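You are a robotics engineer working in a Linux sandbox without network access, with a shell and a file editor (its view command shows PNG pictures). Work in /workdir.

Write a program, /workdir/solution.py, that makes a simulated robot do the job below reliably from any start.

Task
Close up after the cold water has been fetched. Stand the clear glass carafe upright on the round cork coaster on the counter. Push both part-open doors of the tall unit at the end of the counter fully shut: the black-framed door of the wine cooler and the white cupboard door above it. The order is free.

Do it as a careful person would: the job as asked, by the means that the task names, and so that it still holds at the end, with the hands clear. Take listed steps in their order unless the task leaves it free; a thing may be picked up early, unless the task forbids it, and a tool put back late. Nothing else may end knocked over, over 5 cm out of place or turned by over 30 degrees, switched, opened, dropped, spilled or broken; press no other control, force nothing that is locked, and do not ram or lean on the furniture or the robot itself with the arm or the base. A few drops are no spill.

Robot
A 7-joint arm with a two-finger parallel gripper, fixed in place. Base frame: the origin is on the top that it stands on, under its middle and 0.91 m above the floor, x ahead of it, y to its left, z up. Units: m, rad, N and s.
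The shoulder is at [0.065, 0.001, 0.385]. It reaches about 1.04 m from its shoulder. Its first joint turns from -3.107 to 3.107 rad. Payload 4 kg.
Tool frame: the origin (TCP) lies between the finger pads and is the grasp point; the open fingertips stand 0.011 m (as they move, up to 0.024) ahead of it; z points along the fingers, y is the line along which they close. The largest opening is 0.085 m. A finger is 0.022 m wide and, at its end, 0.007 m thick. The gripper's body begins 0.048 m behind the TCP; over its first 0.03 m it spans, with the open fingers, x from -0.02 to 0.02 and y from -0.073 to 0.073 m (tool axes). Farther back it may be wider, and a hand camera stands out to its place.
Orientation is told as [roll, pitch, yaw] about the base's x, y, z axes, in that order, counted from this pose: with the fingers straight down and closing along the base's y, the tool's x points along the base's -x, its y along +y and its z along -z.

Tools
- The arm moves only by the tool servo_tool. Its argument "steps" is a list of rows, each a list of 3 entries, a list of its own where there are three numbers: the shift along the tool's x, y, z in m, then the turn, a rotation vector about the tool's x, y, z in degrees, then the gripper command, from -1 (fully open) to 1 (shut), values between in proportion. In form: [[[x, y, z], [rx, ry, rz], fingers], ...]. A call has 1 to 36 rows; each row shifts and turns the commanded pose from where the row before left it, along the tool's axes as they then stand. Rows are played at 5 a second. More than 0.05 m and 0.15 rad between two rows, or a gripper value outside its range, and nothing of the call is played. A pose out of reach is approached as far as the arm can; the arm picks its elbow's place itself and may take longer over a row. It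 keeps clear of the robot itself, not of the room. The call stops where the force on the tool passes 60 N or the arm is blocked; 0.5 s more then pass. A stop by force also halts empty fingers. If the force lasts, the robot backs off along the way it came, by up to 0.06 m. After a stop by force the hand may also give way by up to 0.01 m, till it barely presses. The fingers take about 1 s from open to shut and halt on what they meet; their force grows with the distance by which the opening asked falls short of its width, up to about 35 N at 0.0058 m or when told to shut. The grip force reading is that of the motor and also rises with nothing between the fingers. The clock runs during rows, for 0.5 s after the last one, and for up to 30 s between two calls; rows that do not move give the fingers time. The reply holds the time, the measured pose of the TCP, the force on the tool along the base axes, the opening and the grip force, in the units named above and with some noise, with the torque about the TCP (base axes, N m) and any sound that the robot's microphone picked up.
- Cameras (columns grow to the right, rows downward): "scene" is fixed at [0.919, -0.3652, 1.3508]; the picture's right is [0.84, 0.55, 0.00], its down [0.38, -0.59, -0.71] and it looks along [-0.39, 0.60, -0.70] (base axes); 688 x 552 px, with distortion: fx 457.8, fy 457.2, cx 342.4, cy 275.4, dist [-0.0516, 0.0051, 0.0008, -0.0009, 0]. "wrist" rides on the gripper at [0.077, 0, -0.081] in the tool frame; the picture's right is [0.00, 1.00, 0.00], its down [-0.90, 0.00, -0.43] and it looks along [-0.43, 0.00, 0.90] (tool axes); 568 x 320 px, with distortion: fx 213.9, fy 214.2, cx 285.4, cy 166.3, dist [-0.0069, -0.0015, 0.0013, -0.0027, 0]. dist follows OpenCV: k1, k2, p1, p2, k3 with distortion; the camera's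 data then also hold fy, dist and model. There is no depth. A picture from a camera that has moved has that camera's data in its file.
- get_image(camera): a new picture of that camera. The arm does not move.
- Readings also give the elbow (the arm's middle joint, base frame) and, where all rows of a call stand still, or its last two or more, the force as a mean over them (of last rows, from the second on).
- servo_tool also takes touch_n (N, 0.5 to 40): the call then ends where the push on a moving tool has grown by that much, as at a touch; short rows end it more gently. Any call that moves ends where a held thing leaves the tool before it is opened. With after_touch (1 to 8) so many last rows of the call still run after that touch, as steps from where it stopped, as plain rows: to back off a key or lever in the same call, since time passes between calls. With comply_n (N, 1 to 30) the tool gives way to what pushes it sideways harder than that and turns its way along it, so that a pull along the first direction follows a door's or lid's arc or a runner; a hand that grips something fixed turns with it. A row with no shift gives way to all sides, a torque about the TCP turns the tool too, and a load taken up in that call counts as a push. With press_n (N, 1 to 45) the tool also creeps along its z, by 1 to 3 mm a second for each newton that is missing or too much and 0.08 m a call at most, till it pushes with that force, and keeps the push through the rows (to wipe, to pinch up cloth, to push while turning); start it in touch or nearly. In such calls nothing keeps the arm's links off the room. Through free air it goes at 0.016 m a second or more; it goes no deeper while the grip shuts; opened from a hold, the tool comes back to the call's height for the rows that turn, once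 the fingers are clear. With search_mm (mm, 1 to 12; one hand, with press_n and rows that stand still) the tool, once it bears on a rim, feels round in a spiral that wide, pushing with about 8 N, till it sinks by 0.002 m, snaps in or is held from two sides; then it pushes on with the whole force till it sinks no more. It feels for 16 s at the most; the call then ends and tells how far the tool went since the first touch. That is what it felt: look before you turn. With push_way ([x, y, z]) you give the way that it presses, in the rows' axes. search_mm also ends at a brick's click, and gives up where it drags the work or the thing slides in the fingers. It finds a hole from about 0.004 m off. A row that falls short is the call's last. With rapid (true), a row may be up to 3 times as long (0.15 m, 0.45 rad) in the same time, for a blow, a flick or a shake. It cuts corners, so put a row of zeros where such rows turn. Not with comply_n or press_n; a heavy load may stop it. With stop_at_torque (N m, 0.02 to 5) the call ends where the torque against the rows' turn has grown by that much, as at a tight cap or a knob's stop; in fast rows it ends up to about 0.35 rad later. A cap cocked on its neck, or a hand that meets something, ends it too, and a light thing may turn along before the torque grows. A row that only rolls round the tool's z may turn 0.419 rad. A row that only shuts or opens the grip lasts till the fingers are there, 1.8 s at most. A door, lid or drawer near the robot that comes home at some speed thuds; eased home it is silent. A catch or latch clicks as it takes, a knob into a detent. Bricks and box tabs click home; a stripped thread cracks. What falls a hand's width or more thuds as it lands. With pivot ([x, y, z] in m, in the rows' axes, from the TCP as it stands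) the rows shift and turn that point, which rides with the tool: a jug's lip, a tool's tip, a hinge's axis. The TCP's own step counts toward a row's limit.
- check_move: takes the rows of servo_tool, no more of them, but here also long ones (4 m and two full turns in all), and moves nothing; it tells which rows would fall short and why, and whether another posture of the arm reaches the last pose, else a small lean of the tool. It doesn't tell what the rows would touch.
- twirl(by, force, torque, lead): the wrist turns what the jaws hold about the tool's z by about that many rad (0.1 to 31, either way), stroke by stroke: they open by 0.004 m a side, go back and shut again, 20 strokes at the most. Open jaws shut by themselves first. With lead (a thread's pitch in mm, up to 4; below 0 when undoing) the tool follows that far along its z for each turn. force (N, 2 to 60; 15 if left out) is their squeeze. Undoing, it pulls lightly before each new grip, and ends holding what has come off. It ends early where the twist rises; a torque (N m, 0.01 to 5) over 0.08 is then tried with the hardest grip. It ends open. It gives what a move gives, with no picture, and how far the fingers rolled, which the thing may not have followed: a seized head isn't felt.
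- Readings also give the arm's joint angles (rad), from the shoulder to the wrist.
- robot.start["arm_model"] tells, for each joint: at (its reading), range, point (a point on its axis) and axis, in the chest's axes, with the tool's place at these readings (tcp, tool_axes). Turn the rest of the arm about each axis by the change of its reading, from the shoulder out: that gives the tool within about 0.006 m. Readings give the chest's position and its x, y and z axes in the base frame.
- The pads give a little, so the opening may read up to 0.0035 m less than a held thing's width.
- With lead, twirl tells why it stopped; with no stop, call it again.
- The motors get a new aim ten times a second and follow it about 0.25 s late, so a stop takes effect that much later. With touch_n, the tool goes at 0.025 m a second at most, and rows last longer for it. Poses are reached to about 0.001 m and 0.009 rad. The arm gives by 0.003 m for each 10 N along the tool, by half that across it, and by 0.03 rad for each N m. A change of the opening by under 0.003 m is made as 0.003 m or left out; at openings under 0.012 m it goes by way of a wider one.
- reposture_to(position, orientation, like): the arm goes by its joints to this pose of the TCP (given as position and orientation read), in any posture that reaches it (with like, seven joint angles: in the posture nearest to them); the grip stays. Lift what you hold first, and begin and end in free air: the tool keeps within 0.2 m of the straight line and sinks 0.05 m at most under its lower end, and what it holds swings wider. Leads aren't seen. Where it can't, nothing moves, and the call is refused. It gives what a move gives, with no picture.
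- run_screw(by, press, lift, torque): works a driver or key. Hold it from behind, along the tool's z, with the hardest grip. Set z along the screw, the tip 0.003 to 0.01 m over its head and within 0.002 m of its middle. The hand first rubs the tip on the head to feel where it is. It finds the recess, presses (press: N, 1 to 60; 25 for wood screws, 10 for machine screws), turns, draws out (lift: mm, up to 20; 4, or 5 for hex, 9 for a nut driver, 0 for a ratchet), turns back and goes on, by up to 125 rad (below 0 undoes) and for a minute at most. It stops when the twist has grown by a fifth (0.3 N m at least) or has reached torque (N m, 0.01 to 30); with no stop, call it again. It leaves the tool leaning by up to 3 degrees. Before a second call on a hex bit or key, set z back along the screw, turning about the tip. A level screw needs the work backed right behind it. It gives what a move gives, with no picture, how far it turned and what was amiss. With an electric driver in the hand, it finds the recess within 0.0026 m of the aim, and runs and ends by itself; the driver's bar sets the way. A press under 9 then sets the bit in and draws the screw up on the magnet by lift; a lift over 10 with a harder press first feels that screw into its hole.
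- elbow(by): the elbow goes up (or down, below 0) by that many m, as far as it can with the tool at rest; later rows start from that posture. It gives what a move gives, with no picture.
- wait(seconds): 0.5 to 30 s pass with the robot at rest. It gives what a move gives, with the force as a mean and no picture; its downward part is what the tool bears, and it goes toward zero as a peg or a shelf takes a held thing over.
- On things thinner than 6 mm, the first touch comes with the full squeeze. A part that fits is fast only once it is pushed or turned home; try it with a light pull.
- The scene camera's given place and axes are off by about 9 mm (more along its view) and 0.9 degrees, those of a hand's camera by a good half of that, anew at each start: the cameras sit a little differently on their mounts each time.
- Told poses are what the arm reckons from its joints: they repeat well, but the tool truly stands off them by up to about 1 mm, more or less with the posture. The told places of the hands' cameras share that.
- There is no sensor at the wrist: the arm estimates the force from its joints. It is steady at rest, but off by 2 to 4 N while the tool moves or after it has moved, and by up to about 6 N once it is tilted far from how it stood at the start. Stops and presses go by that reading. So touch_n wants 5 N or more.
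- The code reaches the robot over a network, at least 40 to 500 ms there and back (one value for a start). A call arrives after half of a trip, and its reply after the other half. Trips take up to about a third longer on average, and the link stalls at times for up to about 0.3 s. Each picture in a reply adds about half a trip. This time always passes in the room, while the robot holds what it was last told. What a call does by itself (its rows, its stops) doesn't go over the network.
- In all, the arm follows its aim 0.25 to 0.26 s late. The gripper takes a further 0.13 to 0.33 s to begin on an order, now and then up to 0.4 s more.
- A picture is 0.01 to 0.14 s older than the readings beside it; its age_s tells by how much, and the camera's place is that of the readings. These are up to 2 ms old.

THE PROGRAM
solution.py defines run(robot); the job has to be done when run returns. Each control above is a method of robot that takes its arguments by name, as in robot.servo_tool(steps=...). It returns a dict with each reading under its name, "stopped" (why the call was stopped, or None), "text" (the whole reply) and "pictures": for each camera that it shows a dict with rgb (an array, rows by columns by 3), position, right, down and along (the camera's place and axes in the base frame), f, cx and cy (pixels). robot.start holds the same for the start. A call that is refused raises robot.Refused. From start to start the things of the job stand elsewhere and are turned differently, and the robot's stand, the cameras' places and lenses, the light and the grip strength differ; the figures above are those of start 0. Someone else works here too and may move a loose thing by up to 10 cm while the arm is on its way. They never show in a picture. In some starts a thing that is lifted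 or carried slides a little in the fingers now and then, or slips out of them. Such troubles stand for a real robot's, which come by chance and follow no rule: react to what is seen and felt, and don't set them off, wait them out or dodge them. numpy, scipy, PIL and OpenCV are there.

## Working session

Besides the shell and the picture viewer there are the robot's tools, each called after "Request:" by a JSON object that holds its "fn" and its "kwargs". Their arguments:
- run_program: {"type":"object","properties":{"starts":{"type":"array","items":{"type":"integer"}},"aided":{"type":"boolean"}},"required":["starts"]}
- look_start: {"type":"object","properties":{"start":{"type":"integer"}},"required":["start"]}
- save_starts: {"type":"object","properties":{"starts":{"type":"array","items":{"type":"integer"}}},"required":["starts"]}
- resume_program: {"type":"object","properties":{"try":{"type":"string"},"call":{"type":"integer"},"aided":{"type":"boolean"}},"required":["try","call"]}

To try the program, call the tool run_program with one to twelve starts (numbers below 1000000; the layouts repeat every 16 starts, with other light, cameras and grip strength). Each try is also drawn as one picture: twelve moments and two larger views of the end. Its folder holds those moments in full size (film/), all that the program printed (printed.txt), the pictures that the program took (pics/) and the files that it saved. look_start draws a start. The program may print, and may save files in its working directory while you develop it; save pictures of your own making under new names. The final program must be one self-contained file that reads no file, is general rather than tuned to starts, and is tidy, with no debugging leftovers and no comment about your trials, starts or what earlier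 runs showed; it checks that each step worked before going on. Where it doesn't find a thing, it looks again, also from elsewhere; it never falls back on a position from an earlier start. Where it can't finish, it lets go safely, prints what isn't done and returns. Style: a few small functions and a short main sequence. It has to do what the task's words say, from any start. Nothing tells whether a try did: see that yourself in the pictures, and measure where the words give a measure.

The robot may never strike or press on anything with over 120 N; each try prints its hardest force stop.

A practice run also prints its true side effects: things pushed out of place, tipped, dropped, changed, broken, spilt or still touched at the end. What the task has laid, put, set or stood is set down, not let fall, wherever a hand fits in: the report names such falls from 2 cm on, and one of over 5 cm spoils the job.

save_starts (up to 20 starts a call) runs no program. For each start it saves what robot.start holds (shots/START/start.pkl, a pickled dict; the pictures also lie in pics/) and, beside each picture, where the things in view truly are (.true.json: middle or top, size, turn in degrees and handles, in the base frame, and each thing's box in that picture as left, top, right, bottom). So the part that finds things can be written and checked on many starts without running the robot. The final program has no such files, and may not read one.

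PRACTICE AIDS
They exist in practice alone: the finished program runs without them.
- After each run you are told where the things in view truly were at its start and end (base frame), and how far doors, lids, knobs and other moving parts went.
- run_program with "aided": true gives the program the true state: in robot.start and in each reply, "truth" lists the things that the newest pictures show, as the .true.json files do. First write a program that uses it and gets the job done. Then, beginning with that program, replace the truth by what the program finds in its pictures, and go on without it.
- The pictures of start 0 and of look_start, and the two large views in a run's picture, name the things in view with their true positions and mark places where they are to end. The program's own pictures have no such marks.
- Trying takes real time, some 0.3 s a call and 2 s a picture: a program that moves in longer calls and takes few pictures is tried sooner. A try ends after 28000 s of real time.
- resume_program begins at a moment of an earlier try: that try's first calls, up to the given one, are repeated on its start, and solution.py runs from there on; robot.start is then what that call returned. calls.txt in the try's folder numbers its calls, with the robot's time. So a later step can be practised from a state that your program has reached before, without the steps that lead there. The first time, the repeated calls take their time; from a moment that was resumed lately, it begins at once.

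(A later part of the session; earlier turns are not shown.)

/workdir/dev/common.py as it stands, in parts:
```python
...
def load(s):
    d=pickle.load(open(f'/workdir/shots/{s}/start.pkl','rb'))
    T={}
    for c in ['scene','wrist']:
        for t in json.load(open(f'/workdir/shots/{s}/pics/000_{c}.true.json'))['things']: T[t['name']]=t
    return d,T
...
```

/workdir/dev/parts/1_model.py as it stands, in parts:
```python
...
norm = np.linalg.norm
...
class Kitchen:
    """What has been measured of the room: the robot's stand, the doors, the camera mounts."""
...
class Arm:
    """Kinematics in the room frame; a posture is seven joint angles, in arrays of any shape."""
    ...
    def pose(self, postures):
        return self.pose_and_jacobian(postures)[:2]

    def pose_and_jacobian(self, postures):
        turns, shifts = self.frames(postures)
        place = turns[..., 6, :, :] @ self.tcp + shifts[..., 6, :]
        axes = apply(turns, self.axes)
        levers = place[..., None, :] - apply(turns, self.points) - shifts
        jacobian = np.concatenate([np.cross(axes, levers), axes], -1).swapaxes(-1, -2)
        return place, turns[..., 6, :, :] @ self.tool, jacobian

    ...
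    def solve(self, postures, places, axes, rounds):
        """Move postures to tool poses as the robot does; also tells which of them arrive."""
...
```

```bash
cd /workdir/dev; cat > dev1.py <<'E'
import pickle,sys,glob
exec(open('parts/1_model.py').read())
np.set_printoptions(precision=2,suppress=True,linewidth=200)
def calls(run):
    st,log=pickle.load(open(f'{run}/log.pkl','rb'));arm=Arm(st,Kitchen());q=np.array(st['joint angles']);c=0
    for i,(tag,n,k,o) in enumerate(log):
        if n!='servo_tool': continue
        p,X=arm.pose(q);Q=[q];P=[]
        for sh,r,g in k['steps']:
            for j in (.5,1):
                Q.append(arm.solve(Q[-1],p+j*X@sh,X@Rotation.from_rotvec(j*np.radians(r)).as_matrix(),3)[0])
            p=p+X@sh;X=X@Rotation.from_rotvec(np.radians(r)).as_matrix();P.append((p,X))
        q=np.array(o['joint angles']);yield i+1,tag,arm,np.array(Q),q,o,k,P
if __name__=='__main__':
  for run in sorted(glob.glob(sys.argv[1])):
    for i,tag,arm,Q,q,o,k,P in calls(run):
        d=q-Q[-1]
        if norm(d)>float(sys.argv[2]) and not o['stopped']:
            J=arm.pose_and_jacobian(Q)[2];sv=np.linalg.svd(J)[1]
            print(run[-7:],i,tag[:5],'dev %.2f'%norm(d),'perr %.3f'%norm(arm.pose(q)[0]-P[-1][0]),'w %.3f smin %.3f'%(sv.prod(1).min(),sv[:,-1].min()),'lim %.2f'%(.1+np.minimum(Q-arm.low,arm.high-Q).min()),Q[0],Q[-1],d)
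  print(arm.low-.1,arm.high+.1)
E
python3 dev1.py '../runs/010_*' .03
```

```text
_start1 6 view1 dev 0.03 perr 0.002 w 0.075 smin 0.193 lim 0.40 [-1.36  0.41  0.35  1.6  -0.39  1.59 -0.24] [-1.65  0.65  0.19  1.56 -0.51  1.64  0.48] [-0.02 -0.   -0.02  0.    0.   -0.01 -0.01]
_start1 14 wine  dev 0.03 perr 0.002 w 0.037 smin 0.144 lim 0.42 [-1.77  0.1  -0.21  2.11 -0.5   1.16  1.44] [-1.84  0.13 -0.09  1.82 -0.08  0.65  1.37] [-0.02 -0.   -0.02  0.    0.01  0.   -0.01]
_start1 15 wine  dev 0.03 perr 0.002 w 0.037 smin 0.114 lim 0.71 [-1.86  0.13 -0.11  1.82 -0.07  0.65  1.36] [-1.78  0.48  0.3   1.57  0.37  0.18  1.32] [-0.    0.   -0.   -0.   -0.02  0.01  0.02]
_start1 16 wine  dev 0.07 perr 0.002 w 0.025 smin 0.075 lim 0.96 [-1.78  0.48  0.3   1.57  0.34  0.19  1.35] [-1.63  0.65  0.51  1.25  0.49 -0.14  1.37] [ 0.02  0.    0.04  0.01  0.03 -0.02 -0.05]
_start1 17 wine  dev 0.04 perr 0.002 w 0.036 smin 0.092 lim 1.10 [-1.61  0.65  0.55  1.25  0.52 -0.15  1.32] [-1.68  0.78  0.13  1.13  0.08 -0.32  0.8 ] [-0.01 -0.   -0.02 -0.   -0.01  0.01  0.03]
_start1 21 wine  dev 0.03 perr 0.001 w 0.031 smin 0.082 lim 0.71 [-2.07  0.66 -0.74  1.03  0.45 -0.07 -0.21] [-2.06  0.9  -1.    0.74  0.61  0.17  0.12] [ 0.01 -0.    0.01 -0.01 -0.02  0.01  0.01]
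_start1 22 wine  dev 0.03 perr 0.001 w 0.015 smin 0.040 lim 0.41 [-2.05  0.89 -0.98  0.73  0.59  0.18  0.14] [-1.95  1.14 -1.24  0.44  0.67  0.25  0.41] [-0.    0.01 -0.02  0.   -0.01  0.    0.02]
_start1 23 wine  dev 0.05 perr 0.001 w 0.022 smin 0.048 lim 0.29 [-1.95  1.15 -1.25  0.44  0.67  0.26  0.43] [-2.    1.3  -1.48  0.32  0.39  0.83  0.27] [-0.   -0.01  0.03  0.01 -0.04 -0.01  0.  ]
_start1 24 wine  dev 0.05 perr 0.002 w 0.031 smin 0.032 lim 0.17 [-2.    1.29 -1.45  0.34  0.35  0.81  0.27] [-2.05  1.44 -1.67  0.2   0.09  1.4   0.1 ] [ 0.01 -0.01  0.03 -0.02 -0.03  0.02  0.01]
_start1 25 wine  dev 0.12 perr 0.002 w 0.024 smin 0.028 lim 0.14 [-2.04  1.44 -1.64  0.18  0.06  1.41  0.1 ] [-2.03  1.46 -1.99  0.21 -0.29  0.81  0.11] [-0.01  0.01 -0.08  0.02  0.08 -0.02 -0.01]
_start1 26 wine  dev 0.08 perr 0.001 w 0.026 smin 0.032 lim 0.17 [-2.03  1.47 -2.07  0.23 -0.21  0.79  0.1 ] [-2.05  1.45 -1.72  0.2   0.14  1.4   0.1 ] [-0.01 -0.    0.05  0.01 -0.05 -0.01  0.01]
start10 14 wine  dev 0.06 perr 0.003 w 0.046 smin 0.125 lim 0.59 [-1.78  0.34  0.16  1.94 -0.32  0.78  1.22] [-1.95  0.7  -0.1   1.67 -0.71  0.32  1.31] [-0.02  0.   -0.02  0.    0.04 -0.01 -0.03]
start10 15 wine  dev 0.06 perr 0.003 w 0.038 smin 0.079 lim 0.85 [-1.97  0.7  -0.12  1.68 -0.67  0.31  1.28] [-1.83  0.96 -0.17  1.29 -0.83 -0.08  1.01] [ 0.   -0.    0.01 -0.    0.04  0.   -0.04]
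start10 16 wine  dev 0.05 perr 0.001 w 0.040 smin 0.083 lim 0.99 [-1.83  0.96 -0.16  1.29 -0.79 -0.07  0.97] [-2.06  1.13 -0.75  1.13 -0.39 -0.41  0.75] [-0.    0.01 -0.02 -0.   -0.02 -0.01  0.04]
start10 17 wine  dev 0.04 perr 0.002 w 0.042 smin 0.105 lim 0.74 [-2.06  1.14 -0.77  1.13 -0.41 -0.42  0.79] [-2.23  1.4  -1.07  0.77 -0.16  0.11  0.76] [ 0.   -0.    0.    0.01  0.03 -0.   -0.03]
start10 18 wine  dev 0.04 perr 0.002 w 0.043 smin 0.063 lim 0.39 [-2.23  1.39 -1.07  0.78 -0.14  0.1   0.73] [-2.41  1.68 -1.43  0.43 -0.17  0.68  1.09] [ 0.01  0.    0.   -0.02 -0.01  0.02  0.01]
start10 19 wine  dev 0.09 perr 0.003 w 0.039 smin 0.052 lim 0.31 [-2.4   1.68 -1.43  0.4  -0.18  0.7   1.09] [-2.12  1.7  -1.62  0.44 -0.32  1.25  1.05] [-0.   -0.01  0.06 -0.01 -0.07  0.01  0.01]
start10 22 wine  dev 0.07 perr 0.001 w 0.057 smin 0.060 lim 0.37 [-2.12  1.69 -1.55  0.43 -0.38  1.27  1.06] [-2.13  1.68 -1.53  0.41 -0.36  1.54  0.96] [-0.01  0.01 -0.04  0.02  0.04 -0.02 -0.  ]
start10 24 wine  dev 0.03 perr 0.001 w 0.063 smin 0.072 lim 0.17 [-2.12  1.69 -1.55  0.49 -0.32  1.75  0.87] [-2.08  1.68 -1.53  0.65 -0.3   1.87  0.83] [ 0.    0.01 -0.02  0.    0.02 -0.   -0.01]
start10 29 wine  dev 0.04 perr 0.001 w 0.077 smin 0.098 lim 0.12 [-2.01  1.68 -1.53  0.9  -0.29  1.86  0.82] [-2.07  1.68 -1.54  0.69 -0.3   1.88  0.82] [ 0.01 -0.    0.01 -0.02 -0.01  0.02  0.  ]
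start10 33 cupbo dev 0.06 perr 0.002 w 0.025 smin 0.061 lim 0.76 [-2.15  1.14 -0.92  0.79  0.43  0.58  0.92] [-2.22  0.91 -0.78  0.88  0.78 -0.15  1.13] [ 0.01 -0.02  0.05  0.01 -0.   -0.01 -0.04]
start10 34 cupbo dev 0.12 perr 0.002 w 0.024 smin 0.058 lim 0.79 [-2.2   0.89 -0.73  0.89  0.78 -0.17  1.09] [-2.26  0.85 -0.87  0.84  1.23 -0.48  1.  ] [ 0.02 -0.03  0.08  0.01 -0.07 -0.03 -0.  ]
start10 35 cupbo dev 0.04 perr 0.001 w 0.020 smin 0.049 lim 0.81 [-2.24  0.83 -0.78  0.86  1.16 -0.51  0.99] [-2.04  0.71 -0.44  0.9   0.75 -0.26  1.4 ] [-0.01  0.01 -0.02 -0.01  0.03 -0.   -0.02]
start10 36 cupbo dev 0.07 perr 0.002 w 0.023 smin 0.062 lim 0.86 [-2.05  0.72 -0.45  0.9   0.78 -0.26  1.38] [-1.86  0.48  0.08  0.95  0.2  -0.2   1.65] [ 0.03  0.    0.05 -0.    0.01  0.01 -0.03]
start10 37 cupbo dev 0.07 perr 0.003 w 0.023 smin 0.085 lim 0.90 [-1.83  0.48  0.13  0.95  0.21 -0.18  1.61] [-1.89  0.74 -0.25  1.23  0.48 -0.22  1.61] [-0.    0.   -0.01 -0.   -0.04 -0.01  0.05]
start10 40 cupbo dev 0.03 perr 0.002 w 0.037 smin 0.078 lim 0.94 [-2.02  0.83 -0.76  1.1  -0.78 -0.43  0.65] [-2.11  0.87 -1.05  1.04 -1.5  -0.5   0.37] [-0.    0.01 -0.02 -0.    0.02 -0.01 -0.01]
start10 42 cupbo dev 0.03 perr 0.001 w 0.063 smin 0.114 lim 0.45 [-2.26  0.97 -1.52  0.97 -2.12 -0.66  0.18] [-2.39  1.09 -2.01  0.92 -2.6  -0.81  0.01] [ 0.    0.01 -0.02 -0.    0.02 -0.01 -0.  ]
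start10 45 cupbo dev 0.09 perr 0.001 w 0.069 smin 0.085 lim 0.29 [-2.33  1.14 -2.15  0.79 -2.67 -1.11  0.13] [-2.21  1.15 -2.22  0.61 -2.76 -1.44  0.2 ] [ 0.01  0.01 -0.06  0.    0.06 -0.   -0.02]
start10 46 cupbo dev 0.09 perr 0.001 w 0.050 smin 0.061 lim 0.28 [-2.2   1.16 -2.28  0.61 -2.71 -1.44  0.18] [-2.03  1.13 -2.31  0.43 -2.78 -1.72  0.21] [ 0.01  0.01 -0.06  0.01  0.06 -0.   -0.02]
start10 51 cupbo dev 0.11 perr 0.001 w 0.026 smin 0.034 lim 0.08 [-1.85  1.15 -2.41  0.43 -2.78 -1.84  0.16] [-1.98  1.14 -2.38  0.4  -2.72 -1.77  0.19] [ 0.02 -0.   -0.07 -0.02  0.08 -0.02 -0.01]
start10 90 end dev 0.10 perr 0.001 w 0.052 smin 0.201 lim 0.21 [-2.54  1.1  -1.58  1.89 -2.74 -1.35 -1.88] [-2.55  0.86 -1.55  2.03 -2.84 -1.07 -2.24] [ 0.01  0.04 -0.04 -0.    0.05 -0.02 -0.07]
start11 3 view0 dev 0.06 perr 0.002 w 0.035 smin 0.135 lim 0.84 [-1.98 -0.68 -1.38  1.66  0.26  0.44 -1.64] [-1.97 -0.63 -1.6   1.69  0.66 -0.22 -1.23] [ 0.   -0.02  0.02  0.01  0.02 -0.02 -0.04]
start11 4 view0 dev 0.03 perr 0.001 w 0.030 smin 0.116 lim 0.81 [-1.97 -0.65 -1.58  1.7   0.68 -0.24 -1.27] [-1.97 -0.53 -1.86  1.72  1.23 -0.73 -1.07] [-0.01  0.01 -0.02 -0.    0.01  0.02  0.  ]
start11 10 view1 dev 0.09 perr 0.001 w 0.030 smin 0.115 lim 0.62 [-2.35 -0.52 -1.54  1.56  2.25 -0.42 -0.39] [-2.43 -0.69 -0.9   1.45  2.36  0.12 -0.27] [ 0.    0.    0.    0.01  0.06  0.   -0.06]
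start11 11 view1 dev 0.06 perr 0.001 w 0.025 smin 0.072 lim 0.63 [-2.43 -0.69 -0.9   1.45  2.42  0.12 -0.33] [-2.4  -0.87 -1.06  1.49  1.84  0.37 -0.67] [ 0.01  0.02 -0.03 -0.   -0.01  0.03  0.03]
start11 19 view2 dev 0.28 perr 0.002 w 0.016 smin 0.052 lim 0.17 [-2.82 -0.35 -1.7   1.65  0.16  1.3  -0.68] [-2.82 -0.21 -0.93  1.75  0.37  1.28 -0.38] [ 0.21  0.04  0.14  0.    0.06  0.03 -0.08]
start11 32 wine  dev 0.05 perr 0.001 w 0.045 smin 0.094 lim 0.73 [ 0.06  0.79 -1.61  0.99  1.07  0.68 -0.54] [ 0.25  1.1  -1.78  0.76  0.85  0.74 -0.57] [-0.   -0.01  0.02 -0.   -0.03 -0.01  0.02]
start11 44 cupbo dev 0.03 perr 0.001 w 0.089 smin 0.108 lim 0.33 [ 0.39  1.55 -2.08  0.87  0.34  1.69 -0.32] [ 0.46  1.52 -1.61  0.77  0.93  1.71 -0.16] [-0.01 -0.01  0.02  0.01 -0.02 -0.01  0.  ]
start11 45 cupbo dev 0.04 perr 0.002 w 0.081 smin 0.093 lim 0.30 [ 0.45  1.51 -1.59  0.78  0.91  1.7  -0.15] [ 0.48  1.45 -1.11  0.66  1.47  1.73  0.13] [ 0.    0.01 -0.02 -0.01  0.02  0.01  0.01]
start11 52 cupbo dev 0.04 perr 0.001 w 0.080 smin 0.098 lim 0.52 [ 0.38  1.29 -2.51  0.73  0.55  1.36  1.25] [ 0.5   1.28 -2.53  0.71  0.47  1.48  1.24] [-0.01 -0.    0.03  0.   -0.03 -0.01  0.01]
start11 57 cupbo dev 0.04 perr 0.002 w 0.073 smin 0.089 lim 0.46 [ 0.65  1.28 -2.53  0.74  0.4   1.5   1.21] [ 0.53  1.28 -2.53  0.7   0.45  1.5   1.24] [ 0.01 -0.01  0.   -0.02 -0.    0.02  0.01]
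start11 63 view dev 0.03 perr 0.001 w 0.065 smin 0.166 lim 0.71 [-0.44  1.1  -2.03  1.38  0.81  1.03  0.4 ] [-0.47  1.09 -1.85  1.82  0.84  0.8   0.02] [ 0.01  0.   -0.01  0.    0.02  0.01 -0.02]
start12 3 view0 dev 0.09 perr 0.001 w 0.040 smin 0.162 lim 0.67 [-2.17 -0.68 -1.45  1.76  0.16  0.46 -1.81] [-2.38 -0.76 -1.71  1.83  0.32  0.13 -1.6 ] [ 0.   -0.01  0.01  0.   -0.07 -0.01  0.06]
start12 4 view0 dev 0.10 perr 0.001 w 0.037 smin 0.126 lim 0.67 [-2.38 -0.77 -1.7   1.83  0.25  0.12 -1.54] [-2.39 -0.68 -2.02  1.79  0.72 -0.34 -1.15] [ 0.02 -0.02  0.03 -0.01  0.05 -0.01 -0.08]
start12 6 view0 dev 0.04 perr 0.002 w 0.021 smin 0.100 lim 0.62 [-2.44 -0.57 -1.45  1.72  0.97 -0.44 -0.83] [-2.38 -0.47 -0.9   1.69  1.24 -0.55 -0.55] [-0.01 -0.01 -0.    0.01 -0.03 -0.01  0.02]
start12 13 view1 dev 0.15 perr 0.002 w 0.070 smin 0.203 lim 0.30 [-2.12 -0.53 -2.49  1.73  2.52 -1.74  0.78] [-2.22 -0.59 -2.74  1.68  2.54 -1.69  1.58] [ 0.07 -0.02  0.11 -0.   -0.03 -0.04  0.05]
start12 14 view1 dev 0.17 perr 0.001 w 0.078 smin 0.183 lim 0.21 [-2.15 -0.61 -2.63  1.68  2.51 -1.73  1.63] [-2.22 -0.84 -2.85  1.45  2.55 -1.79  2.07] [ 0.07 -0.02  0.13 -0.   -0.05 -0.04  0.06]
start12 15 view1 dev 0.05 perr 0.001 w 0.093 smin 0.172 lim 0.20 [-2.15 -0.86 -2.72  1.44  2.5  -1.84  2.13] [-2.39 -0.95 -2.35  1.41  2.35 -1.15  2.01] [ 0.01 -0.01  0.03 -0.   -0.02 -0.02  0.02]
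start12 17 view1 dev 0.10 perr 0.002 w 0.037 smin 0.084 lim 0.38 [-2.58 -1.02 -1.87  1.38  2.28 -0.45  1.88] [-2.62 -1.15 -1.24  1.35  2.18  0.02  1.73] [ 0.01 -0.    0.    0.   -0.07  0.    0.07]
start12 18 view1 dev 0.10 perr 0.001 w 0.034 smin 0.075 lim 0.44 [-2.61 -1.16 -1.24  1.36  2.12  0.02  1.8 ] [-2.39 -1.05 -1.67  1.4   2.21 -0.63  1.94] [-0.    0.03 -0.05  0.01  0.06  0.04 -0.03]
start12 24 view2 dev 0.38 perr 0.004 w 0.056 smin 0.195 lim 0.14 [-2.76 -0.83 -2.23  1.81  1.   -1.23  2.4 ] [-2.91 -0.83 -1.9   1.93  0.22 -1.17  2.78] [ 0.06 -0.17  0.22  0.01 -0.02 -0.05 -0.25]
start12 26 view2 dev 0.08 perr 0.001 w 0.044 smin 0.190 lim 0.21 [-2.84 -0.85 -1.37  2.    0.19 -0.47  2.44] [-2.8  -0.97 -0.81  2.05 -0.07  0.11  2.26] [ 0.    0.   -0.    0.    0.05 -0.   -0.05]
start12 27 view2 dev 0.10 perr 0.001 w 0.030 smin 0.131 lim 0.26 [-2.8  -0.97 -0.81  2.06 -0.02  0.11  2.2 ] [-2.2  -0.53 -1.11  2.08 -0.25  0.44  2.13] [-0.02 -0.02  0.   -0.   -0.07  0.01  0.06]
start12 28 view2 dev 0.05 perr 0.001 w 0.029 smin 0.135 lim 0.45 [-2.22 -0.55 -1.1   2.08 -0.33  0.45  2.19] [-2.36 -0.73 -0.8   2.08 -0.79  0.2   1.66] [ 0.    0.01 -0.   -0.    0.03 -0.   -0.03]
start12 29 view2 dev 0.09 perr 0.000 w 0.017 smin 0.061 lim 0.41 [-2.36 -0.72 -0.8   2.08 -0.75  0.2   1.62] [-2.47 -1.   -0.5   2.12 -1.21  0.03  1.14] [ 0.01  0.   -0.01  0.    0.06 -0.02 -0.06]
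start12 30 view2 dev 0.11 perr 0.001 w 0.019 smin 0.071 lim 0.36 [-2.46 -1.   -0.51  2.12 -1.15  0.01  1.08] [-2.7  -1.21 -0.24  1.97 -1.05 -0.5   1.07] [ 0.05  0.02 -0.03 -0.   -0.03 -0.05  0.07]
start12 31 view2 dev 0.04 perr 0.001 w 0.028 smin 0.091 lim 0.41 [-2.64 -1.19 -0.27  1.97 -1.09 -0.55  1.13] [-2.36 -1.21 -0.1   2.09 -0.99 -0.11  1.37] [ 0.02  0.   -0.01  0.01  0.02 -0.02 -0.01]
start12 43 wine  dev 0.04 perr 0.001 w 0.087 smin 0.164 lim 0.51 [-2.53 -1.68  0.39  1.82  0.6   1.18  0.17] [-2.32 -1.65 -0.07  1.43  0.49  0.6   0.36] [ 0.01  0.   -0.02 -0.    0.03  0.01 -0.02]
start12 45 wine  dev 0.03 perr 0.001 w 0.045 smin 0.105 lim 0.50 [-2.35 -1.56 -0.23  1.06  0.52 -0.14  0.43] [-2.55 -1.54  0.05  0.85 -0.   -0.66  0.67] [ 0.01  0.   -0.02  0.01  0.01 -0.01  0.01]
start12 55 wine  dev 0.22 perr 0.001 w 0.099 smin 0.162 lim 0.10 [-2.55 -1.84 -0.33  1.27 -1.66 -1.88  2.15] [-2.44 -1.86 -0.33  1.36 -1.83 -1.94  2.01] [-0.08 -0.02  0.15  0.   -0.09  0.1   0.04]
start12 72 cupbo dev 0.04 perr 0.001 w 0.101 smin 0.152 lim 0.39 [-2.32 -1.43 -0.2   1.23 -1.86 -1.62  2.18] [-2.47 -1.43 -0.21  1.23 -1.78 -1.62  2.21] [ 0.01  0.01 -0.01 -0.02  0.01 -0.02  0.02]
start12 77 view dev 0.03 perr 0.001 w 0.064 smin 0.159 lim 0.61 [-2.44 -1.46 -0.17  1.4  -1.21 -1.13  1.78] [-2.23 -1.44 -0.34  1.62 -0.56 -0.61  1.57] [-0.01 -0.    0.02 -0.    0.01  0.01 -0.02]
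start12 79 view dev 0.11 perr 0.002 w 0.042 smin 0.129 lim 0.64 [-2.27 -1.49 -0.14  1.86 -0.53  0.21  1.55] [-2.29 -1.03 -0.38  1.88 -0.8  -0.03  1.32] [ 0.    0.   -0.    0.    0.08 -0.01 -0.08]
start12 80 view dev 0.11 perr 0.003 w 0.026 smin 0.080 lim 0.60 [-2.29 -1.03 -0.38  1.88 -0.73 -0.04  1.24] [-2.34 -1.09 -0.13  1.93 -1.26 -0.42  0.69] [ 0.07  0.01 -0.03 -0.   -0.01 -0.06  0.05]
start12 82 view dev 0.05 perr 0.001 w 0.037 smin 0.112 lim 0.43 [-2.15 -1.29 -0.02  2.05 -0.92  0.08  1.01] [-2.45 -1.48 -0.06  1.9  -0.7   0.63  1.  ] [-0.01 -0.    0.01  0.   -0.03  0.01  0.03]
start12 85 view dev 0.13 perr 0.000 w 0.034 smin 0.097 lim 0.17 [-2.87 -1.   -0.87  1.11 -0.44  1.16  1.88] [-2.84 -0.36 -1.13  1.29 -0.66  1.62  2.06] [ 0.06  0.05 -0.03  0.    0.07 -0.04 -0.05]
start12 87 view dev 0.12 perr 0.001 w 0.045 smin 0.185 lim 0.24 [-2.71 -0.75 -0.65  1.63 -0.53  1.3   1.76] [-2.81 -0.85 -0.44  2.01 -0.48  0.77  1.84] [ 0.04  0.01 -0.01 -0.    0.07 -0.02 -0.08]
start12 91 view dev 0.05 perr 0.001 w 0.020 smin 0.057 lim 0.12 [-2.5  -0.27 -0.56  1.34  0.02  1.93  1.68] [-2.47 -0.04 -1.07  1.15  0.58  1.59  1.33] [-0.02 -0.01  0.01  0.01 -0.03 -0.02  0.02]
_start4 13 wine  dev 0.05 perr 0.001 w 0.036 smin 0.195 lim 0.35 [-1.67  0.01 -0.1   2.18 -0.53  1.13  1.45] [-1.58  0.21 -0.    2.02 -0.31  0.97  0.77] [-0.03  0.   -0.03 -0.    0.    0.01 -0.  ]
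_start4 14 wine  dev 0.05 perr 0.002 w 0.033 smin 0.144 lim 0.50 [-1.61  0.21 -0.03  2.02 -0.31  0.97  0.76] [-1.56  0.16  0.26  1.96  0.02  0.63  0.14] [ 0.03  0.    0.03 -0.   -0.01 -0.    0.01]
_start4 15 wine  dev 0.08 perr 0.002 w 0.018 smin 0.062 lim 0.58 [-1.53  0.16  0.29  1.96  0.01  0.62  0.15] [-1.56 -0.04  0.34  1.73  0.52  0.34 -0.25] [ 0.05 -0.    0.05 -0.    0.02  0.01 -0.02]
_start4 16 wine  dev 0.07 perr 0.001 w 0.018 smin 0.064 lim 0.80 [-1.5  -0.04  0.39  1.73  0.54  0.35 -0.27] [-1.3   0.21  0.28  1.42  0.6   0.86 -0.21] [-0.04 -0.   -0.05  0.    0.02  0.   -0.01]
_start4 17 wine  dev 0.04 perr 0.002 w 0.053 smin 0.144 lim 1.11 [-1.34  0.21  0.23  1.42  0.62  0.86 -0.23] [-1.54  0.8   0.3   1.34  0.68  0.7  -0.09] [-0.01 -0.   -0.02  0.    0.02  0.01 -0.01]
_start4 20 wine  dev 0.04 perr 0.000 w 0.040 smin 0.130 lim 1.09 [-1.95  0.49 -0.15  1.29  0.22  0.56 -0.23] [-1.85  0.19 -0.16  1.34  0.35  0.61 -0.19] [ 0.02 -0.    0.03  0.   -0.   -0.   -0.01]
_start4 21 wine  dev 0.10 perr 0.001 w 0.022 smin 0.080 lim 1.18 [-1.83  0.18 -0.13  1.35  0.35  0.6  -0.2 ] [-1.7  -0.06 -0.25  1.35  0.87  0.45 -0.09] [ 0.07 -0.    0.06  0.    0.02  0.01 -0.01]
_start4 22 wine  dev 0.13 perr 0.002 w 0.023 smin 0.062 lim 1.18 [-1.63 -0.07 -0.19  1.35  0.89  0.46 -0.11] [-1.85  0.31  0.14  1.28  1.3   0.32 -0.47] [-0.07  0.   -0.09 -0.01  0.05  0.02 -0.02]
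_start4 23 wine  dev 0.05 perr 0.003 w 0.023 smin 0.059 lim 1.07 [-1.92  0.31  0.05  1.28  1.35  0.34 -0.48] [-1.98  0.59 -0.5   1.16  0.88  0.2  -0.43] [ 0.02 -0.01  0.03  0.   -0.04 -0.01  0.02]
< truncated lines 79-80 >
...v 0.04 perr 0.002 w 0.070 smin 0.116 lim 0.63 [-2.21  0.9  -0.95  1.    0.52  0.62 -0.29] [-2.42  1.18 -1.34  0.86  0.15  1.   -0.14] [-0.   -0.01  0.02  0.01 -0.03 -0.02  0.01]
_start4 29 wine  dev 0.05 perr 0.001 w 0.061 smin 0.068 lim 0.31 [-2.19  1.43 -1.53  0.48 -0.12  1.44 -0.  ] [-2.15  1.43 -1.55  0.47 -0.13  1.73 -0.02] [ 0.    0.01 -0.03  0.    0.03 -0.01 -0.01]
_start4 30 wine  dev 0.03 perr 0.002 w 0.061 smin 0.069 lim 0.15 [-2.15  1.44 -1.58  0.47 -0.11  1.73 -0.03] [-2.08  1.44 -1.6   0.57 -0.12  1.89 -0.05] [-0.   -0.    0.02  0.   -0.02  0.    0.01]
_start4 35 wine  dev 0.04 perr 0.002 w 0.068 smin 0.086 lim 0.08 [-2.    1.43 -1.61  0.8  -0.15  1.89 -0.04] [-2.06  1.44 -1.6   0.6  -0.14  1.91 -0.05] [ 0.01 -0.    0.02 -0.02 -0.02  0.02  0.  ]
_start4 38 cupbo dev 0.04 perr 0.001 w 0.071 smin 0.085 lim 0.27 [-2.04  1.34 -1.48  0.6  -0.29  1.77 -0.78] [-2.03  1.24 -1.37  0.61 -0.45  1.59 -1.57] [-0.   -0.    0.03  0.   -0.03  0.    0.01]
_start4 40 cupbo dev 0.08 perr 0.001 w 0.016 smin 0.020 lim 0.09 [-2.13  1.08 -1.26  0.39 -0.4   1.3  -1.43] [-2.12  0.88 -1.16  0.28 -0.22  1.4  -0.99] [-0.02 -0.01 -0.04  0.04  0.03 -0.03  0.  ]
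_start4 44 cupbo dev 0.03 perr 0.002 w 0.021 smin 0.027 lim 0.14 [-2.09  0.91 -1.23  0.18 -0.24  1.62 -0.96] [-2.06  0.92 -1.3   0.18 -0.3   1.8  -0.94] [-0.01 -0.    0.01  0.02 -0.01 -0.01  0.01]
_start4 50 cupbo dev 0.11 perr 0.002 w 0.027 smin 0.037 lim 0.08 [-2.02  0.89 -1.43  0.5  -0.41  1.85 -0.87] [-2.    0.92 -1.37  0.25 -0.35  1.92 -0.92] [ 0.05  0.01  0.02 -0.08  0.    0.05 -0.01]
_start4 54 view dev 0.05 perr 0.001 w 0.018 smin 0.025 lim 0.07 [-1.96  0.92 -1.35  0.17 -0.35  1.97 -0.94] [-1.89  0.81 -1.01  0.45  0.01  1.46 -0.93] [ 0.01 -0.    0.03 -0.01 -0.03  0.01  0.01]
_start4 55 view dev 0.04 perr 0.003 w 0.045 smin 0.060 lim 0.40 [-1.88  0.81 -0.98  0.43 -0.01  1.47 -0.92] [-1.8   0.7  -0.68  0.72  0.37  0.95 -0.9 ] [-0.01  0.   -0.02 -0.    0.03  0.   -0.02]
_start4 63 hover dev 0.03 perr 0.001 w 0.021 smin 0.099 lim 0.30 [-2.48  0.4  -1.39  2.23 -0.07  0.81  0.07] [-2.04  0.31 -1.01  2.23 -0.14  0.72 -0.6 ] [ 0.01 -0.    0.02  0.   -0.02  0.    0.02]
_start4 65 hover dev 0.04 perr 0.002 w 0.021 smin 0.123 lim 0.29 [-1.65  0.27 -0.72  2.24 -0.12  0.62 -1.35] [-1.3   0.24 -0.49  2.24 -0.08  0.52 -2.13] [ 0.02 -0.    0.03  0.   -0.02  0.    0.01]
_start4 66 hover dev 0.05 perr 0.001 w 0.020 smin 0.126 lim 0.29 [-1.27  0.24 -0.46  2.24 -0.09  0.52 -2.12] [-1.11  0.23 -0.35  2.24 -0.07  0.47 -2.49] [-0.02  0.   -0.02 -0.01  0.03  0.01 -0.03]
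_start4 67 hover dev 0.04 perr 0.002 w 0.019 smin 0.118 lim 0.22 [-1.13  0.23 -0.38  2.24 -0.04  0.48 -2.52] [-0.99  0.22 -0.29  2.25 -0.03  0.42 -2.83] [-0.    0.    0.01 -0.   -0.03 -0.    0.03]
_start4 69 down dev 0.13 perr 0.001 w 0.017 smin 0.116 lim 0.23 [-1.    0.23 -0.28  2.24 -0.05  0.42 -2.81] [-0.97  0.31 -0.25  2.29 -0.03  0.29 -2.83] [ 0.05 -0.01  0.06  0.   -0.07  0.    0.07]
_start4 71 down dev 0.18 perr 0.001 w 0.016 smin 0.119 lim 0.18 [-0.92  0.3  -0.2   2.3  -0.1   0.29 -2.75] [-0.9   0.43 -0.19  2.35 -0.09  0.12 -2.75] [ 0.03 -0.    0.03  0.   -0.12  0.    0.12]
_start4 83 carry dev 0.06 perr 0.001 w 0.015 smin 0.130 lim 0.15 [-1.4   0.38 -0.41  2.37 -0.21  0.23 -2.17] [-1.62  0.39 -0.51  2.38 -0.17  0.28 -1.98] [-0.02  0.   -0.02  0.    0.03 -0.01 -0.04]
_start4 89 carry dev 0.05 perr 0.001 w 0.016 smin 0.120 lim 0.12 [-1.93  0.4  -0.64  2.41 -0.09  0.35 -1.71] [-2.1   0.41 -0.69  2.4  -0.04  0.41 -1.53] [-0.02  0.01 -0.02 -0.    0.03 -0.   -0.02]
_start5 4 view0 dev 0.03 perr 0.002 w 0.030 smin 0.116 lim 0.80 [-1.97 -0.65 -1.57  1.69  0.64 -0.21 -1.23] [-1.98 -0.52 -1.89  1.73  1.25 -0.74 -1.03] [ 0.01 -0.01  0.02  0.01 -0.   -0.01 -0.  ]
_start5 11 view1 dev 0.15 perr 0.002 w 0.060 smin 0.196 lim 0.14 [-2.08 -0.71 -1.78  1.79  2.08 -1.38 -1.9 ] [-1.96 -0.86 -2.16  1.83  2.2  -1.9  -2.11] [-0.05  0.05 -0.1  -0.    0.03  0.06 -0.05]
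_start5 19 view2 dev 0.05 perr 0.003 w 0.051 smin 0.191 lim 0.19 [-2.81 -1.02 -1.18  2.04 -0.02 -1.26  0.88] [-2.87 -1.19 -0.59  2.09 -0.62 -1.28  1.32] [ 0.02  0.01 -0.02  0.    0.   -0.02  0.03]
_start5 20 view2 dev 0.11 perr 0.002 w 0.050 smin 0.185 lim 0.20 [-2.84 -1.18 -0.61  2.1  -0.62 -1.3   1.36] [-2.85 -1.29 -0.07  2.15 -1.2  -1.36  1.85] [ 0.06  0.01 -0.04 -0.    0.01 -0.07  0.04]
_start5 49 cupbo dev 0.03 perr 0.003 w 0.022 smin 0.069 lim 0.26 [-2.49 -1.91  0.73  0.81 -0.19 -0.42 -0.24] [-2.28 -1.74  0.75  0.62  0.27 -0.18 -0.25] [ 0.01 -0.   -0.01 -0.   -0.02  0.    0.03]
_start5 50 cupbo dev 0.06 perr 0.002 w 0.020 smin 0.064 lim 0.40 [-2.28 -1.74  0.74  0.62  0.26 -0.18 -0.23] [-2.65 -1.35  0.6   0.66  0.24  0.07 -0.26] [ 0.    0.    0.   -0.01 -0.04  0.01  0.04]
_start5 52 cupbo dev 0.13 perr 0.001 w 0.022 smin 0.083 lim 0.43 [-2.38 -1.12  0.31  0.63  0.2  -0.06 -0.19] [-2.62 -1.42  0.48  0.95  0.35  0.25 -0.05] [ 0.02 -0.01 -0.04 -0.01  0.1   0.01 -0.06]
_start5 67 view dev 0.03 perr 0.002 w 0.069 smin 0.176 lim 0.47 [-2.44 -1.67  0.2   1.51  0.26  0.38  0.07] [-2.59 -1.52  0.08  1.52  0.24 -0.3   0.02] [ 0.01 -0.   -0.01  0.   -0.02  0.01  0.02]
_start5 71 view dev 0.04 perr 0.002 w 0.047 smin 0.104 lim 0.08 [-2.9  -1.92 -0.26  0.94  0.72 -0.65 -0.28] [-2.97 -1.88  0.07  1.24  0.37  0.04 -0.25] [ 0.01 -0.   -0.01 -0.   -0.02  0.01  0.03]
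_start5 73 view dev 0.04 perr 0.003 w 0.092 smin 0.164 lim 0.08 [-2.59 -2.1   0.11  1.36  0.2   0.62 -0.26] [-2.65 -1.82  0.5   1.71  0.51  1.11 -0.28] [ 0.01 -0.01 -0.02  0.    0.02  0.01 -0.02]
_start5 76 hover dev 0.20 perr 0.001 w 0.058 smin 0.204 lim 0.13 [-2.75 -1.45  0.86  2.11  0.96  1.54 -0.33] [-2.92 -1.36  0.28  1.9   0.77  1.25 -0.49] [ 0.1  -0.01 -0.08 -0.01  0.08  0.1  -0.09]
_start5 80 hover dev 0.05 perr 0.002 w 0.047 smin 0.114 lim 0.57 [-2.12 -1.58 -0.33  1.36  0.41  0.16 -0.52] [-2.42 -1.63  0.18  1.03  0.27 -0.27 -0.46] [-0.   -0.   -0.    0.01 -0.03 -0.02  0.03]
_start5 82 hover dev 0.06 perr 0.002 w 0.018 smin 0.097 lim 0.43 [-2.42 -0.95  0.09  0.98  0.09 -0.47 -0.52] [-2.62 -0.56  0.18  0.82 -0.39 -0.39 -0.38] [-0.01 -0.    0.01  0.01  0.03  0.   -0.05]
_start5 83 hover dev 0.07 perr 0.002 w 0.018 smin 0.094 lim 0.24 [-2.63 -0.56  0.19  0.84 -0.36 -0.38 -0.43] [-2.81 -0.94  0.11  0.69 -0.18  0.22 -0.17] [-0.02  0.01  0.03 -0.02 -0.05  0.02  0.01]
_start5 84 hover dev 0.03 perr 0.002 w 0.032 smin 0.090 lim 0.22 [-2.84 -0.94  0.15  0.67 -0.23  0.24 -0.16] [-2.59 -0.99  0.47  1.02 -0.55 -0.19 -0.51] [ 0.02 -0.   -0.02 -0.    0.01 -0.02  0.02]
_start5 89 hover dev 0.10 perr 0.002 w 0.043 smin 0.182 lim 0.24 [-2.81 -1.38  2.18  1.95 -1.48 -1.56 -0.43] [-2.52 -0.96  1.89  2.23 -1.59 -1.75 -0.46] [ 0.01  0.05  0.05  0.   -0.01  0.07  0.01]
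_start5 129 end dev 0.39 perr 0.002 w 0.025 smin 0.101 lim 0.08 [-2.66 -2.05 -0.12  2.39 -1.72 -0.88  2.28] [-2.65 -1.84 -0.42  2.38 -2.1  -0.59  2.25] [ 0.15  0.09 -0.19 -0.01  0.13 -0.21 -0.16]
_start5 131 end dev 0.58 perr 0.001 w 0.033 smin 0.125 lim 0.09 [-2.63 -1.75 -0.27  2.34 -2.07 -0.78  1.41] [-2.71 -2.1  -0.37  2.18 -2.42 -1.03  1.27] [ 0.23  0.14 -0.33 -0.01  0.18 -0.24 -0.25]
_start5 134 end dev 0.30 perr 0.002 w 0.045 smin 0.182 lim 0.10 [-2.33 -1.49  0.14  2.2  -1.88 -1.52  1.1 ] [-2.32 -1.44  0.48  2.24 -2.14 -1.94  1.41] [-0.15  0.08  0.12 -0.   -0.    0.18  0.13]
_start5 135 end dev 0.08 perr 0.001 w 0.046 smin 0.193 lim 0.10 [-2.47 -1.36  0.61  2.24 -2.14 -1.76  1.54] [-2.79 -1.31  0.37  1.78 -1.93 -1.94  1.74] [-0.04  0.02  0.04 -0.   -0.03  0.05  0.02]
_start5 137 end dev 0.04 perr 0.001 w 0.086 smin 0.109 lim 0.07 [-2.87 -1.18  0.62  1.53 -1.46 -1.73  1.65] [-2.93 -1.4   0.88  0.83 -1.25 -1.78  1.62] [ 0.   -0.01 -0.02  0.01  0.02 -0.01 -0.  ]
_start5 141 end dev 0.21 perr 0.001 w 0.046 smin 0.188 lim 0.19 [-2.55 -1.19  0.2   1.86 -1.94 -1.76  1.48] [-2.39 -1.41  0.55  2.24 -2.13 -1.85  1.47] [-0.1   0.06  0.08 -0.   -0.    0.12  0.09]
_start5 142 end dev 0.20 perr 0.001 w 0.039 smin 0.174 lim 0.08 [-2.49 -1.35  0.63  2.24 -2.14 -1.73  1.55] [-2.85 -1.23  0.78  2.23 -1.77 -1.95  1.31] [-0.09  0.08  0.07  0.   -0.02  0.15  0.03]
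_start6 14 wine  dev 0.06 perr 0.001 w 0.037 smin 0.159 lim 0.37 [-1.48  0.04  0.04  2.16 -0.52  1.13  1.38] [-1.48 -0.03 -0.    1.91 -0.26  0.82  0.69] [ 0.04  0.    0.04 -0.    0.01  0.01 -0.  ]
_start6 15 wine  dev 0.08 perr 0.002 w 0.032 smin 0.106 lim 0.63 [-1.44 -0.03  0.04  1.9  -0.25  0.83  0.69] [-1.44  0.2   0.17  1.6   0.24  0.44  0.58] [-0.03 -0.   -0.05  0.    0.04  0.   -0.04]
_start6 16 wine  dev 0.05 perr 0.002 w 0.032 smin 0.097 lim 0.93 [-1.48  0.19  0.12  1.6   0.28  0.44  0.55] [-1.48  0.19  0.48  1.4   0.44  0.5  -0.14] [-0.04 -0.   -0.04  0.    0.   -0.   -0.  ]
_start6 18 wine  dev 0.03 perr 0.001 w 0.022 smin 0.056 lim 0.84 [-1.56  0.5   0.26  1.12  0.69 -0.06  0.09] [-1.75  0.7  -0.03  0.87  1.13 -0.47 -0.  ] [ 0.01 -0.    0.02  0.   -0.02 -0.01 -0.  ]
_start6 20 wine  dev 0.05 perr 0.002 w 0.018 smin 0.043 lim 0.70 [-1.8   0.84 -0.16  0.74  0.8  -0.17 -0.31] [-1.96  0.93 -0.48  0.75  0.71  0.01 -0.45] [ 0.   -0.01  0.02  0.   -0.04  0.    0.02]
_start6 21 wine  dev 0.05 perr 0.002 w 0.023 smin 0.060 lim 0.44 [-1.96  0.93 -0.46  0.75  0.67  0.02 -0.43] [-2.09  0.86 -0.99  0.47  0.5   0.31 -0.37] [-0.   -0.01  0.02  0.01 -0.04 -0.01  0.02]
_start6 22 wine  dev 0.05 perr 0.005 w 0.023 smin 0.064 lim 0.40 [-2.09  0.85 -0.97  0.48  0.46  0.31 -0.36] [-2.09  1.15 -1.28  0.44  0.3   0.66 -0.04] [-0.    0.01 -0.03 -0.01  0.03  0.01  0.01]
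_start6 23 wine  dev 0.06 perr 0.002 w 0.039 smin 0.057 lim 0.35 [-2.09  1.16 -1.31  0.42  0.33  0.66 -0.03] [-2.08  1.45 -1.58  0.39  0.14  1.01  0.29] [-0.01  0.   -0.03  0.03  0.04 -0.02 -0.02]
_start7 1 view0 dev 0.26 perr 0.001 w 0.025 smin 0.082 lim 0.14 [ 1.54 -0.28  1.31  1.62  0.28  1.59  2.91] [ 1.91 -0.47  1.76  1.63  0.08  1.59  2.63] [-0.01 -0.11 -0.15  0.    0.1   0.02 -0.15]
_start7 23 wine  dev 0.10 perr 0.001 w 0.095 smin 0.140 lim 0.22 [ 2.38 -1.16  2.18  1.09 -1.01  1.73 -2.19] [ 2.43 -1.12  2.14  1.25 -0.95  1.82 -2.17] [-0.02 -0.03 -0.07  0.    0.04 -0.04 -0.02]
_start7 24 wine  dev 0.11 perr 0.002 w 0.093 smin 0.158 lim 0.23 [ 2.41 -1.15  2.07  1.25 -0.91  1.78 -2.19] [ 2.53 -1.12  2.03  1.38 -0.87  1.81 -2.18] [-0.01 -0.04 -0.07  0.    0.05 -0.04 -0.03]
_start7 32 cupbo dev 0.04 perr 0.002 w 0.066 smin 0.138 lim 0.69 [ 2.36 -0.87  2.1   1.19  0.08  1.03 -1.  ] [ 2.32 -0.77  2.09  1.15  0.5   0.6  -0.43] [-0.01 -0.   -0.02  0.01  0.03  0.   -0.02]
_start7 34 cupbo dev 0.03 perr 0.000 w 0.017 smin 0.046 lim 0.80 [ 2.26 -0.7   2.    1.11  0.93  0.17  0.14] [ 2.11 -0.74  1.82  0.96  1.15  0.33  0.53] [-0.01 -0.   -0.    0.01  0.02 -0.02 -0.02]
_start7 55 hover dev 0.03 perr 0.001 w 0.028 smin 0.108 lim 0.51 [ 0.2  -0.6   1.22  2.02  0.65  1.01 -0.05] [ 0.16 -0.03  0.84  1.67  1.02  1.03 -0.37] [-0.02  0.   -0.02  0.    0.   -0.   -0.  ]
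_start7 59 hover dev 0.04 perr 0.001 w 0.043 smin 0.194 lim 0.45 [ 0.07  0.34  0.29  1.7  -0.13  1.37 -0.27] [ 0.21 -0.36  0.13  2.   -0.47  1.6  -0.12] [ 0.03 -0.    0.02 -0.    0.   -0.01 -0.02]
_start7 64 hover dev 0.03 perr 0.000 w 0.016 smin 0.098 lim 0.21 [ 0.8   0.17 -0.47  2.32  0.03  0.52  1.76] [ 0.64  0.3  -0.77  2.27  0.05  0.46  2.41] [ 0.    0.    0.01 -0.   -0.02  0.    0.02]
_start7 65 hover dev 0.08 perr 0.001 w 0.016 smin 0.081 lim 0.24 [ 0.64  0.3  -0.76  2.27  0.03  0.47  2.44] [ 0.78  0.47 -0.81  2.12  0.38  0.59  2.81] [-0.01  0.   -0.03  0.    0.04  0.   -0.05]
_start8 8 view1 dev 0.05 perr 0.000 w 0.056 smin 0.207 lim 0.55 [-0.5   0.14 -0.31  1.84 -0.45  1.49  0.93] [-0.41  0.43 -0.26  1.77 -0.48  1.47  0.57] [-0.03 -0.   -0.04  0.    0.01 -0.01 -0.02]
_start8 18 wine  dev 0.03 perr 0.003 w 0.058 smin 0.117 lim 0.65 [-0.93  0.51 -1.03  1.61 -0.33  1.07  2.21] [-1.35  0.48 -1.11  1.09 -0.45  1.15  2.41] [-0.01 -0.01  0.01  0.01 -0.02 -0.    0.01]
_start8 42 cupbo dev 0.06 perr 0.001 w 0.022 smin 0.030 lim 0.14 [-0.27  0.81 -1.21  0.41 -0.89  1.8   1.23] [-0.36  0.83 -1.17  0.32 -0.86  1.79  1.21] [ 0.03  0.01  0.01 -0.05  0.    0.02 -0.02]
_start8 51 view dev 0.03 perr 0.000 w 0.016 smin 0.085 lim 0.25 [-1.32  0.53 -0.68  1.97 -0.27  0.95  0.91] [-0.96  0.32 -1.31  2.28 -0.37  0.84  1.26] [-0.01  0.01 -0.02  0.    0.01 -0.01 -0.02]
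_start8 58 hover dev 0.03 perr 0.001 w 0.021 smin 0.100 lim 0.14 [ 0.77 -0.24 -0.62  2.14  0.35  0.72 -1.47] [ 0.5  -0.68 -0.23  2.39  0.64  0.72 -1.44] [-0.01 -0.   -0.01 -0.01 -0.02  0.    0.02]
_start8 60 hover dev 0.03 perr 0.001 w 0.020 smin 0.098 lim 0.25 [ 0.8  -0.27 -0.52  2.18  0.37  0.7  -1.47] [ 0.81  0.19 -0.58  2.28 -0.12  0.69 -1.52] [-0.02  0.   -0.02  0.    0.   -0.01  0.  ]
_start8 90 hover dev 0.05 perr 0.000 w 0.019 smin 0.121 lim 0.25 [ 0.26  0.1  -0.66  2.28 -0.3   0.73 -1.08] [ 0.51  0.24 -0.61  2.26 -0.2   0.63 -1.64] [-0.02  0.01 -0.03 -0.    0.02 -0.   -0.02]
_start8 114 down dev 0.03 perr 0.001 w 0.035 smin 0.185 lim 0.35 [ 0.67  0.43 -0.53  2.14 -0.01  0.75 -1.06] [ 0.71  0.53 -0.49  2.18  0.04  0.61 -1.09] [-0.01  0.01 -0.02 -0.    0.02  0.   -0.02]
_start8 132 carry dev 0.04 perr 0.001 w 0.039 smin 0.196 lim 0.39 [ 0.23  0.49 -0.42  2.15  0.03  0.74 -0.76] [ 0.17  0.51 -0.4   2.09  0.04  0.77 -0.72] [-0.02 -0.   -0.02  0.    0.02 -0.01 -0.02]
_start9 5 view1 dev 0.05 perr 0.001 w 0.050 smin 0.185 lim 0.53 [ 0.11 -0.28 -0.24  1.62 -0.01  1.51 -1.13] [ 0.4  -0.69  0.23  1.65 -0.01  1.49 -0.49] [-0.04  0.   -0.    0.   -0.02  0.    0.03]
_start9 19 wine  dev 0.06 perr 0.000 w 0.035 smin 0.075 lim 0.66 [ 2.   -1.26  0.96  1.28  2.19  0.18  0.84] [ 2.25 -1.35  1.29  1.01  2.39 -0.53  0.91] [-0.    0.01  0.03 -0.   -0.04 -0.02  0.01]
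_start9 21 wine  dev 0.04 perr 0.001 w 0.077 smin 0.099 lim 0.38 [ 2.24 -1.26  1.2   0.87  2.4  -0.85  0.93] [ 2.47 -1.43  1.57  0.78  2.67 -1.11  0.87] [-0.    0.01  0.02  0.01 -0.03  0.    0.01]
_start9 23 wine  dev 0.03 perr 0.002 w 0.085 smin 0.100 lim 0.41 [ 2.46 -1.43  1.59  0.79  2.64 -1.11  0.88] [ 2.43 -1.42  1.58  0.85  2.65 -1.29  0.8 ] [-0.   -0.   -0.02  0.01  0.02  0.01 -0.01]
_start9 33 cupbo dev 0.03 perr 0.001 w 0.069 smin 0.117 lim 0.49 [ 2.06 -1.09  1.37  1.05  2.42 -1.54  0.22] [ 1.68 -0.85  1.26  1.08  2.24 -1.46 -0.28] [-0.    0.    0.02  0.01 -0.02 -0.01  0.01]
_start9 50 view dev 0.07 perr 0.001 w 0.049 smin 0.148 lim 0.07 [ 1.91 -0.59  1.67  1.44  2.72 -1.54 -0.48] [ 2.11 -0.49  1.91  1.78  2.93 -1.36 -0.72] [ 0.02  0.02  0.04 -0.   -0.02 -0.01  0.03]
_start9 56 hover dev 0.05 perr 0.001 w 0.042 smin 0.093 lim 0.70 [ 1.33 -1.34  2.22  1.67  2.35 -0.96 -0.35] [ 1.46 -1.37  1.95  1.73  2.03 -0.27  0.02] [ 0.    0.01  0.01  0.   -0.04 -0.02  0.03]
_start9 57 hover dev 0.05 perr 0.001 w 0.021 smin 0.050 lim 0.73 [ 1.46 -1.37  1.96  1.74  1.99 -0.29  0.05] [ 1.7  -1.18  1.92  1.8   1.75  0.27  0.17] [-0.   -0.01 -0.02  0.   -0.    0.03  0.01]
[-3.05 -2.2  -3.05  0.03 -3.05 -2.04 -3.05] [3.05 2.2  3.05 2.53 3.05 2.04 3.05]
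```

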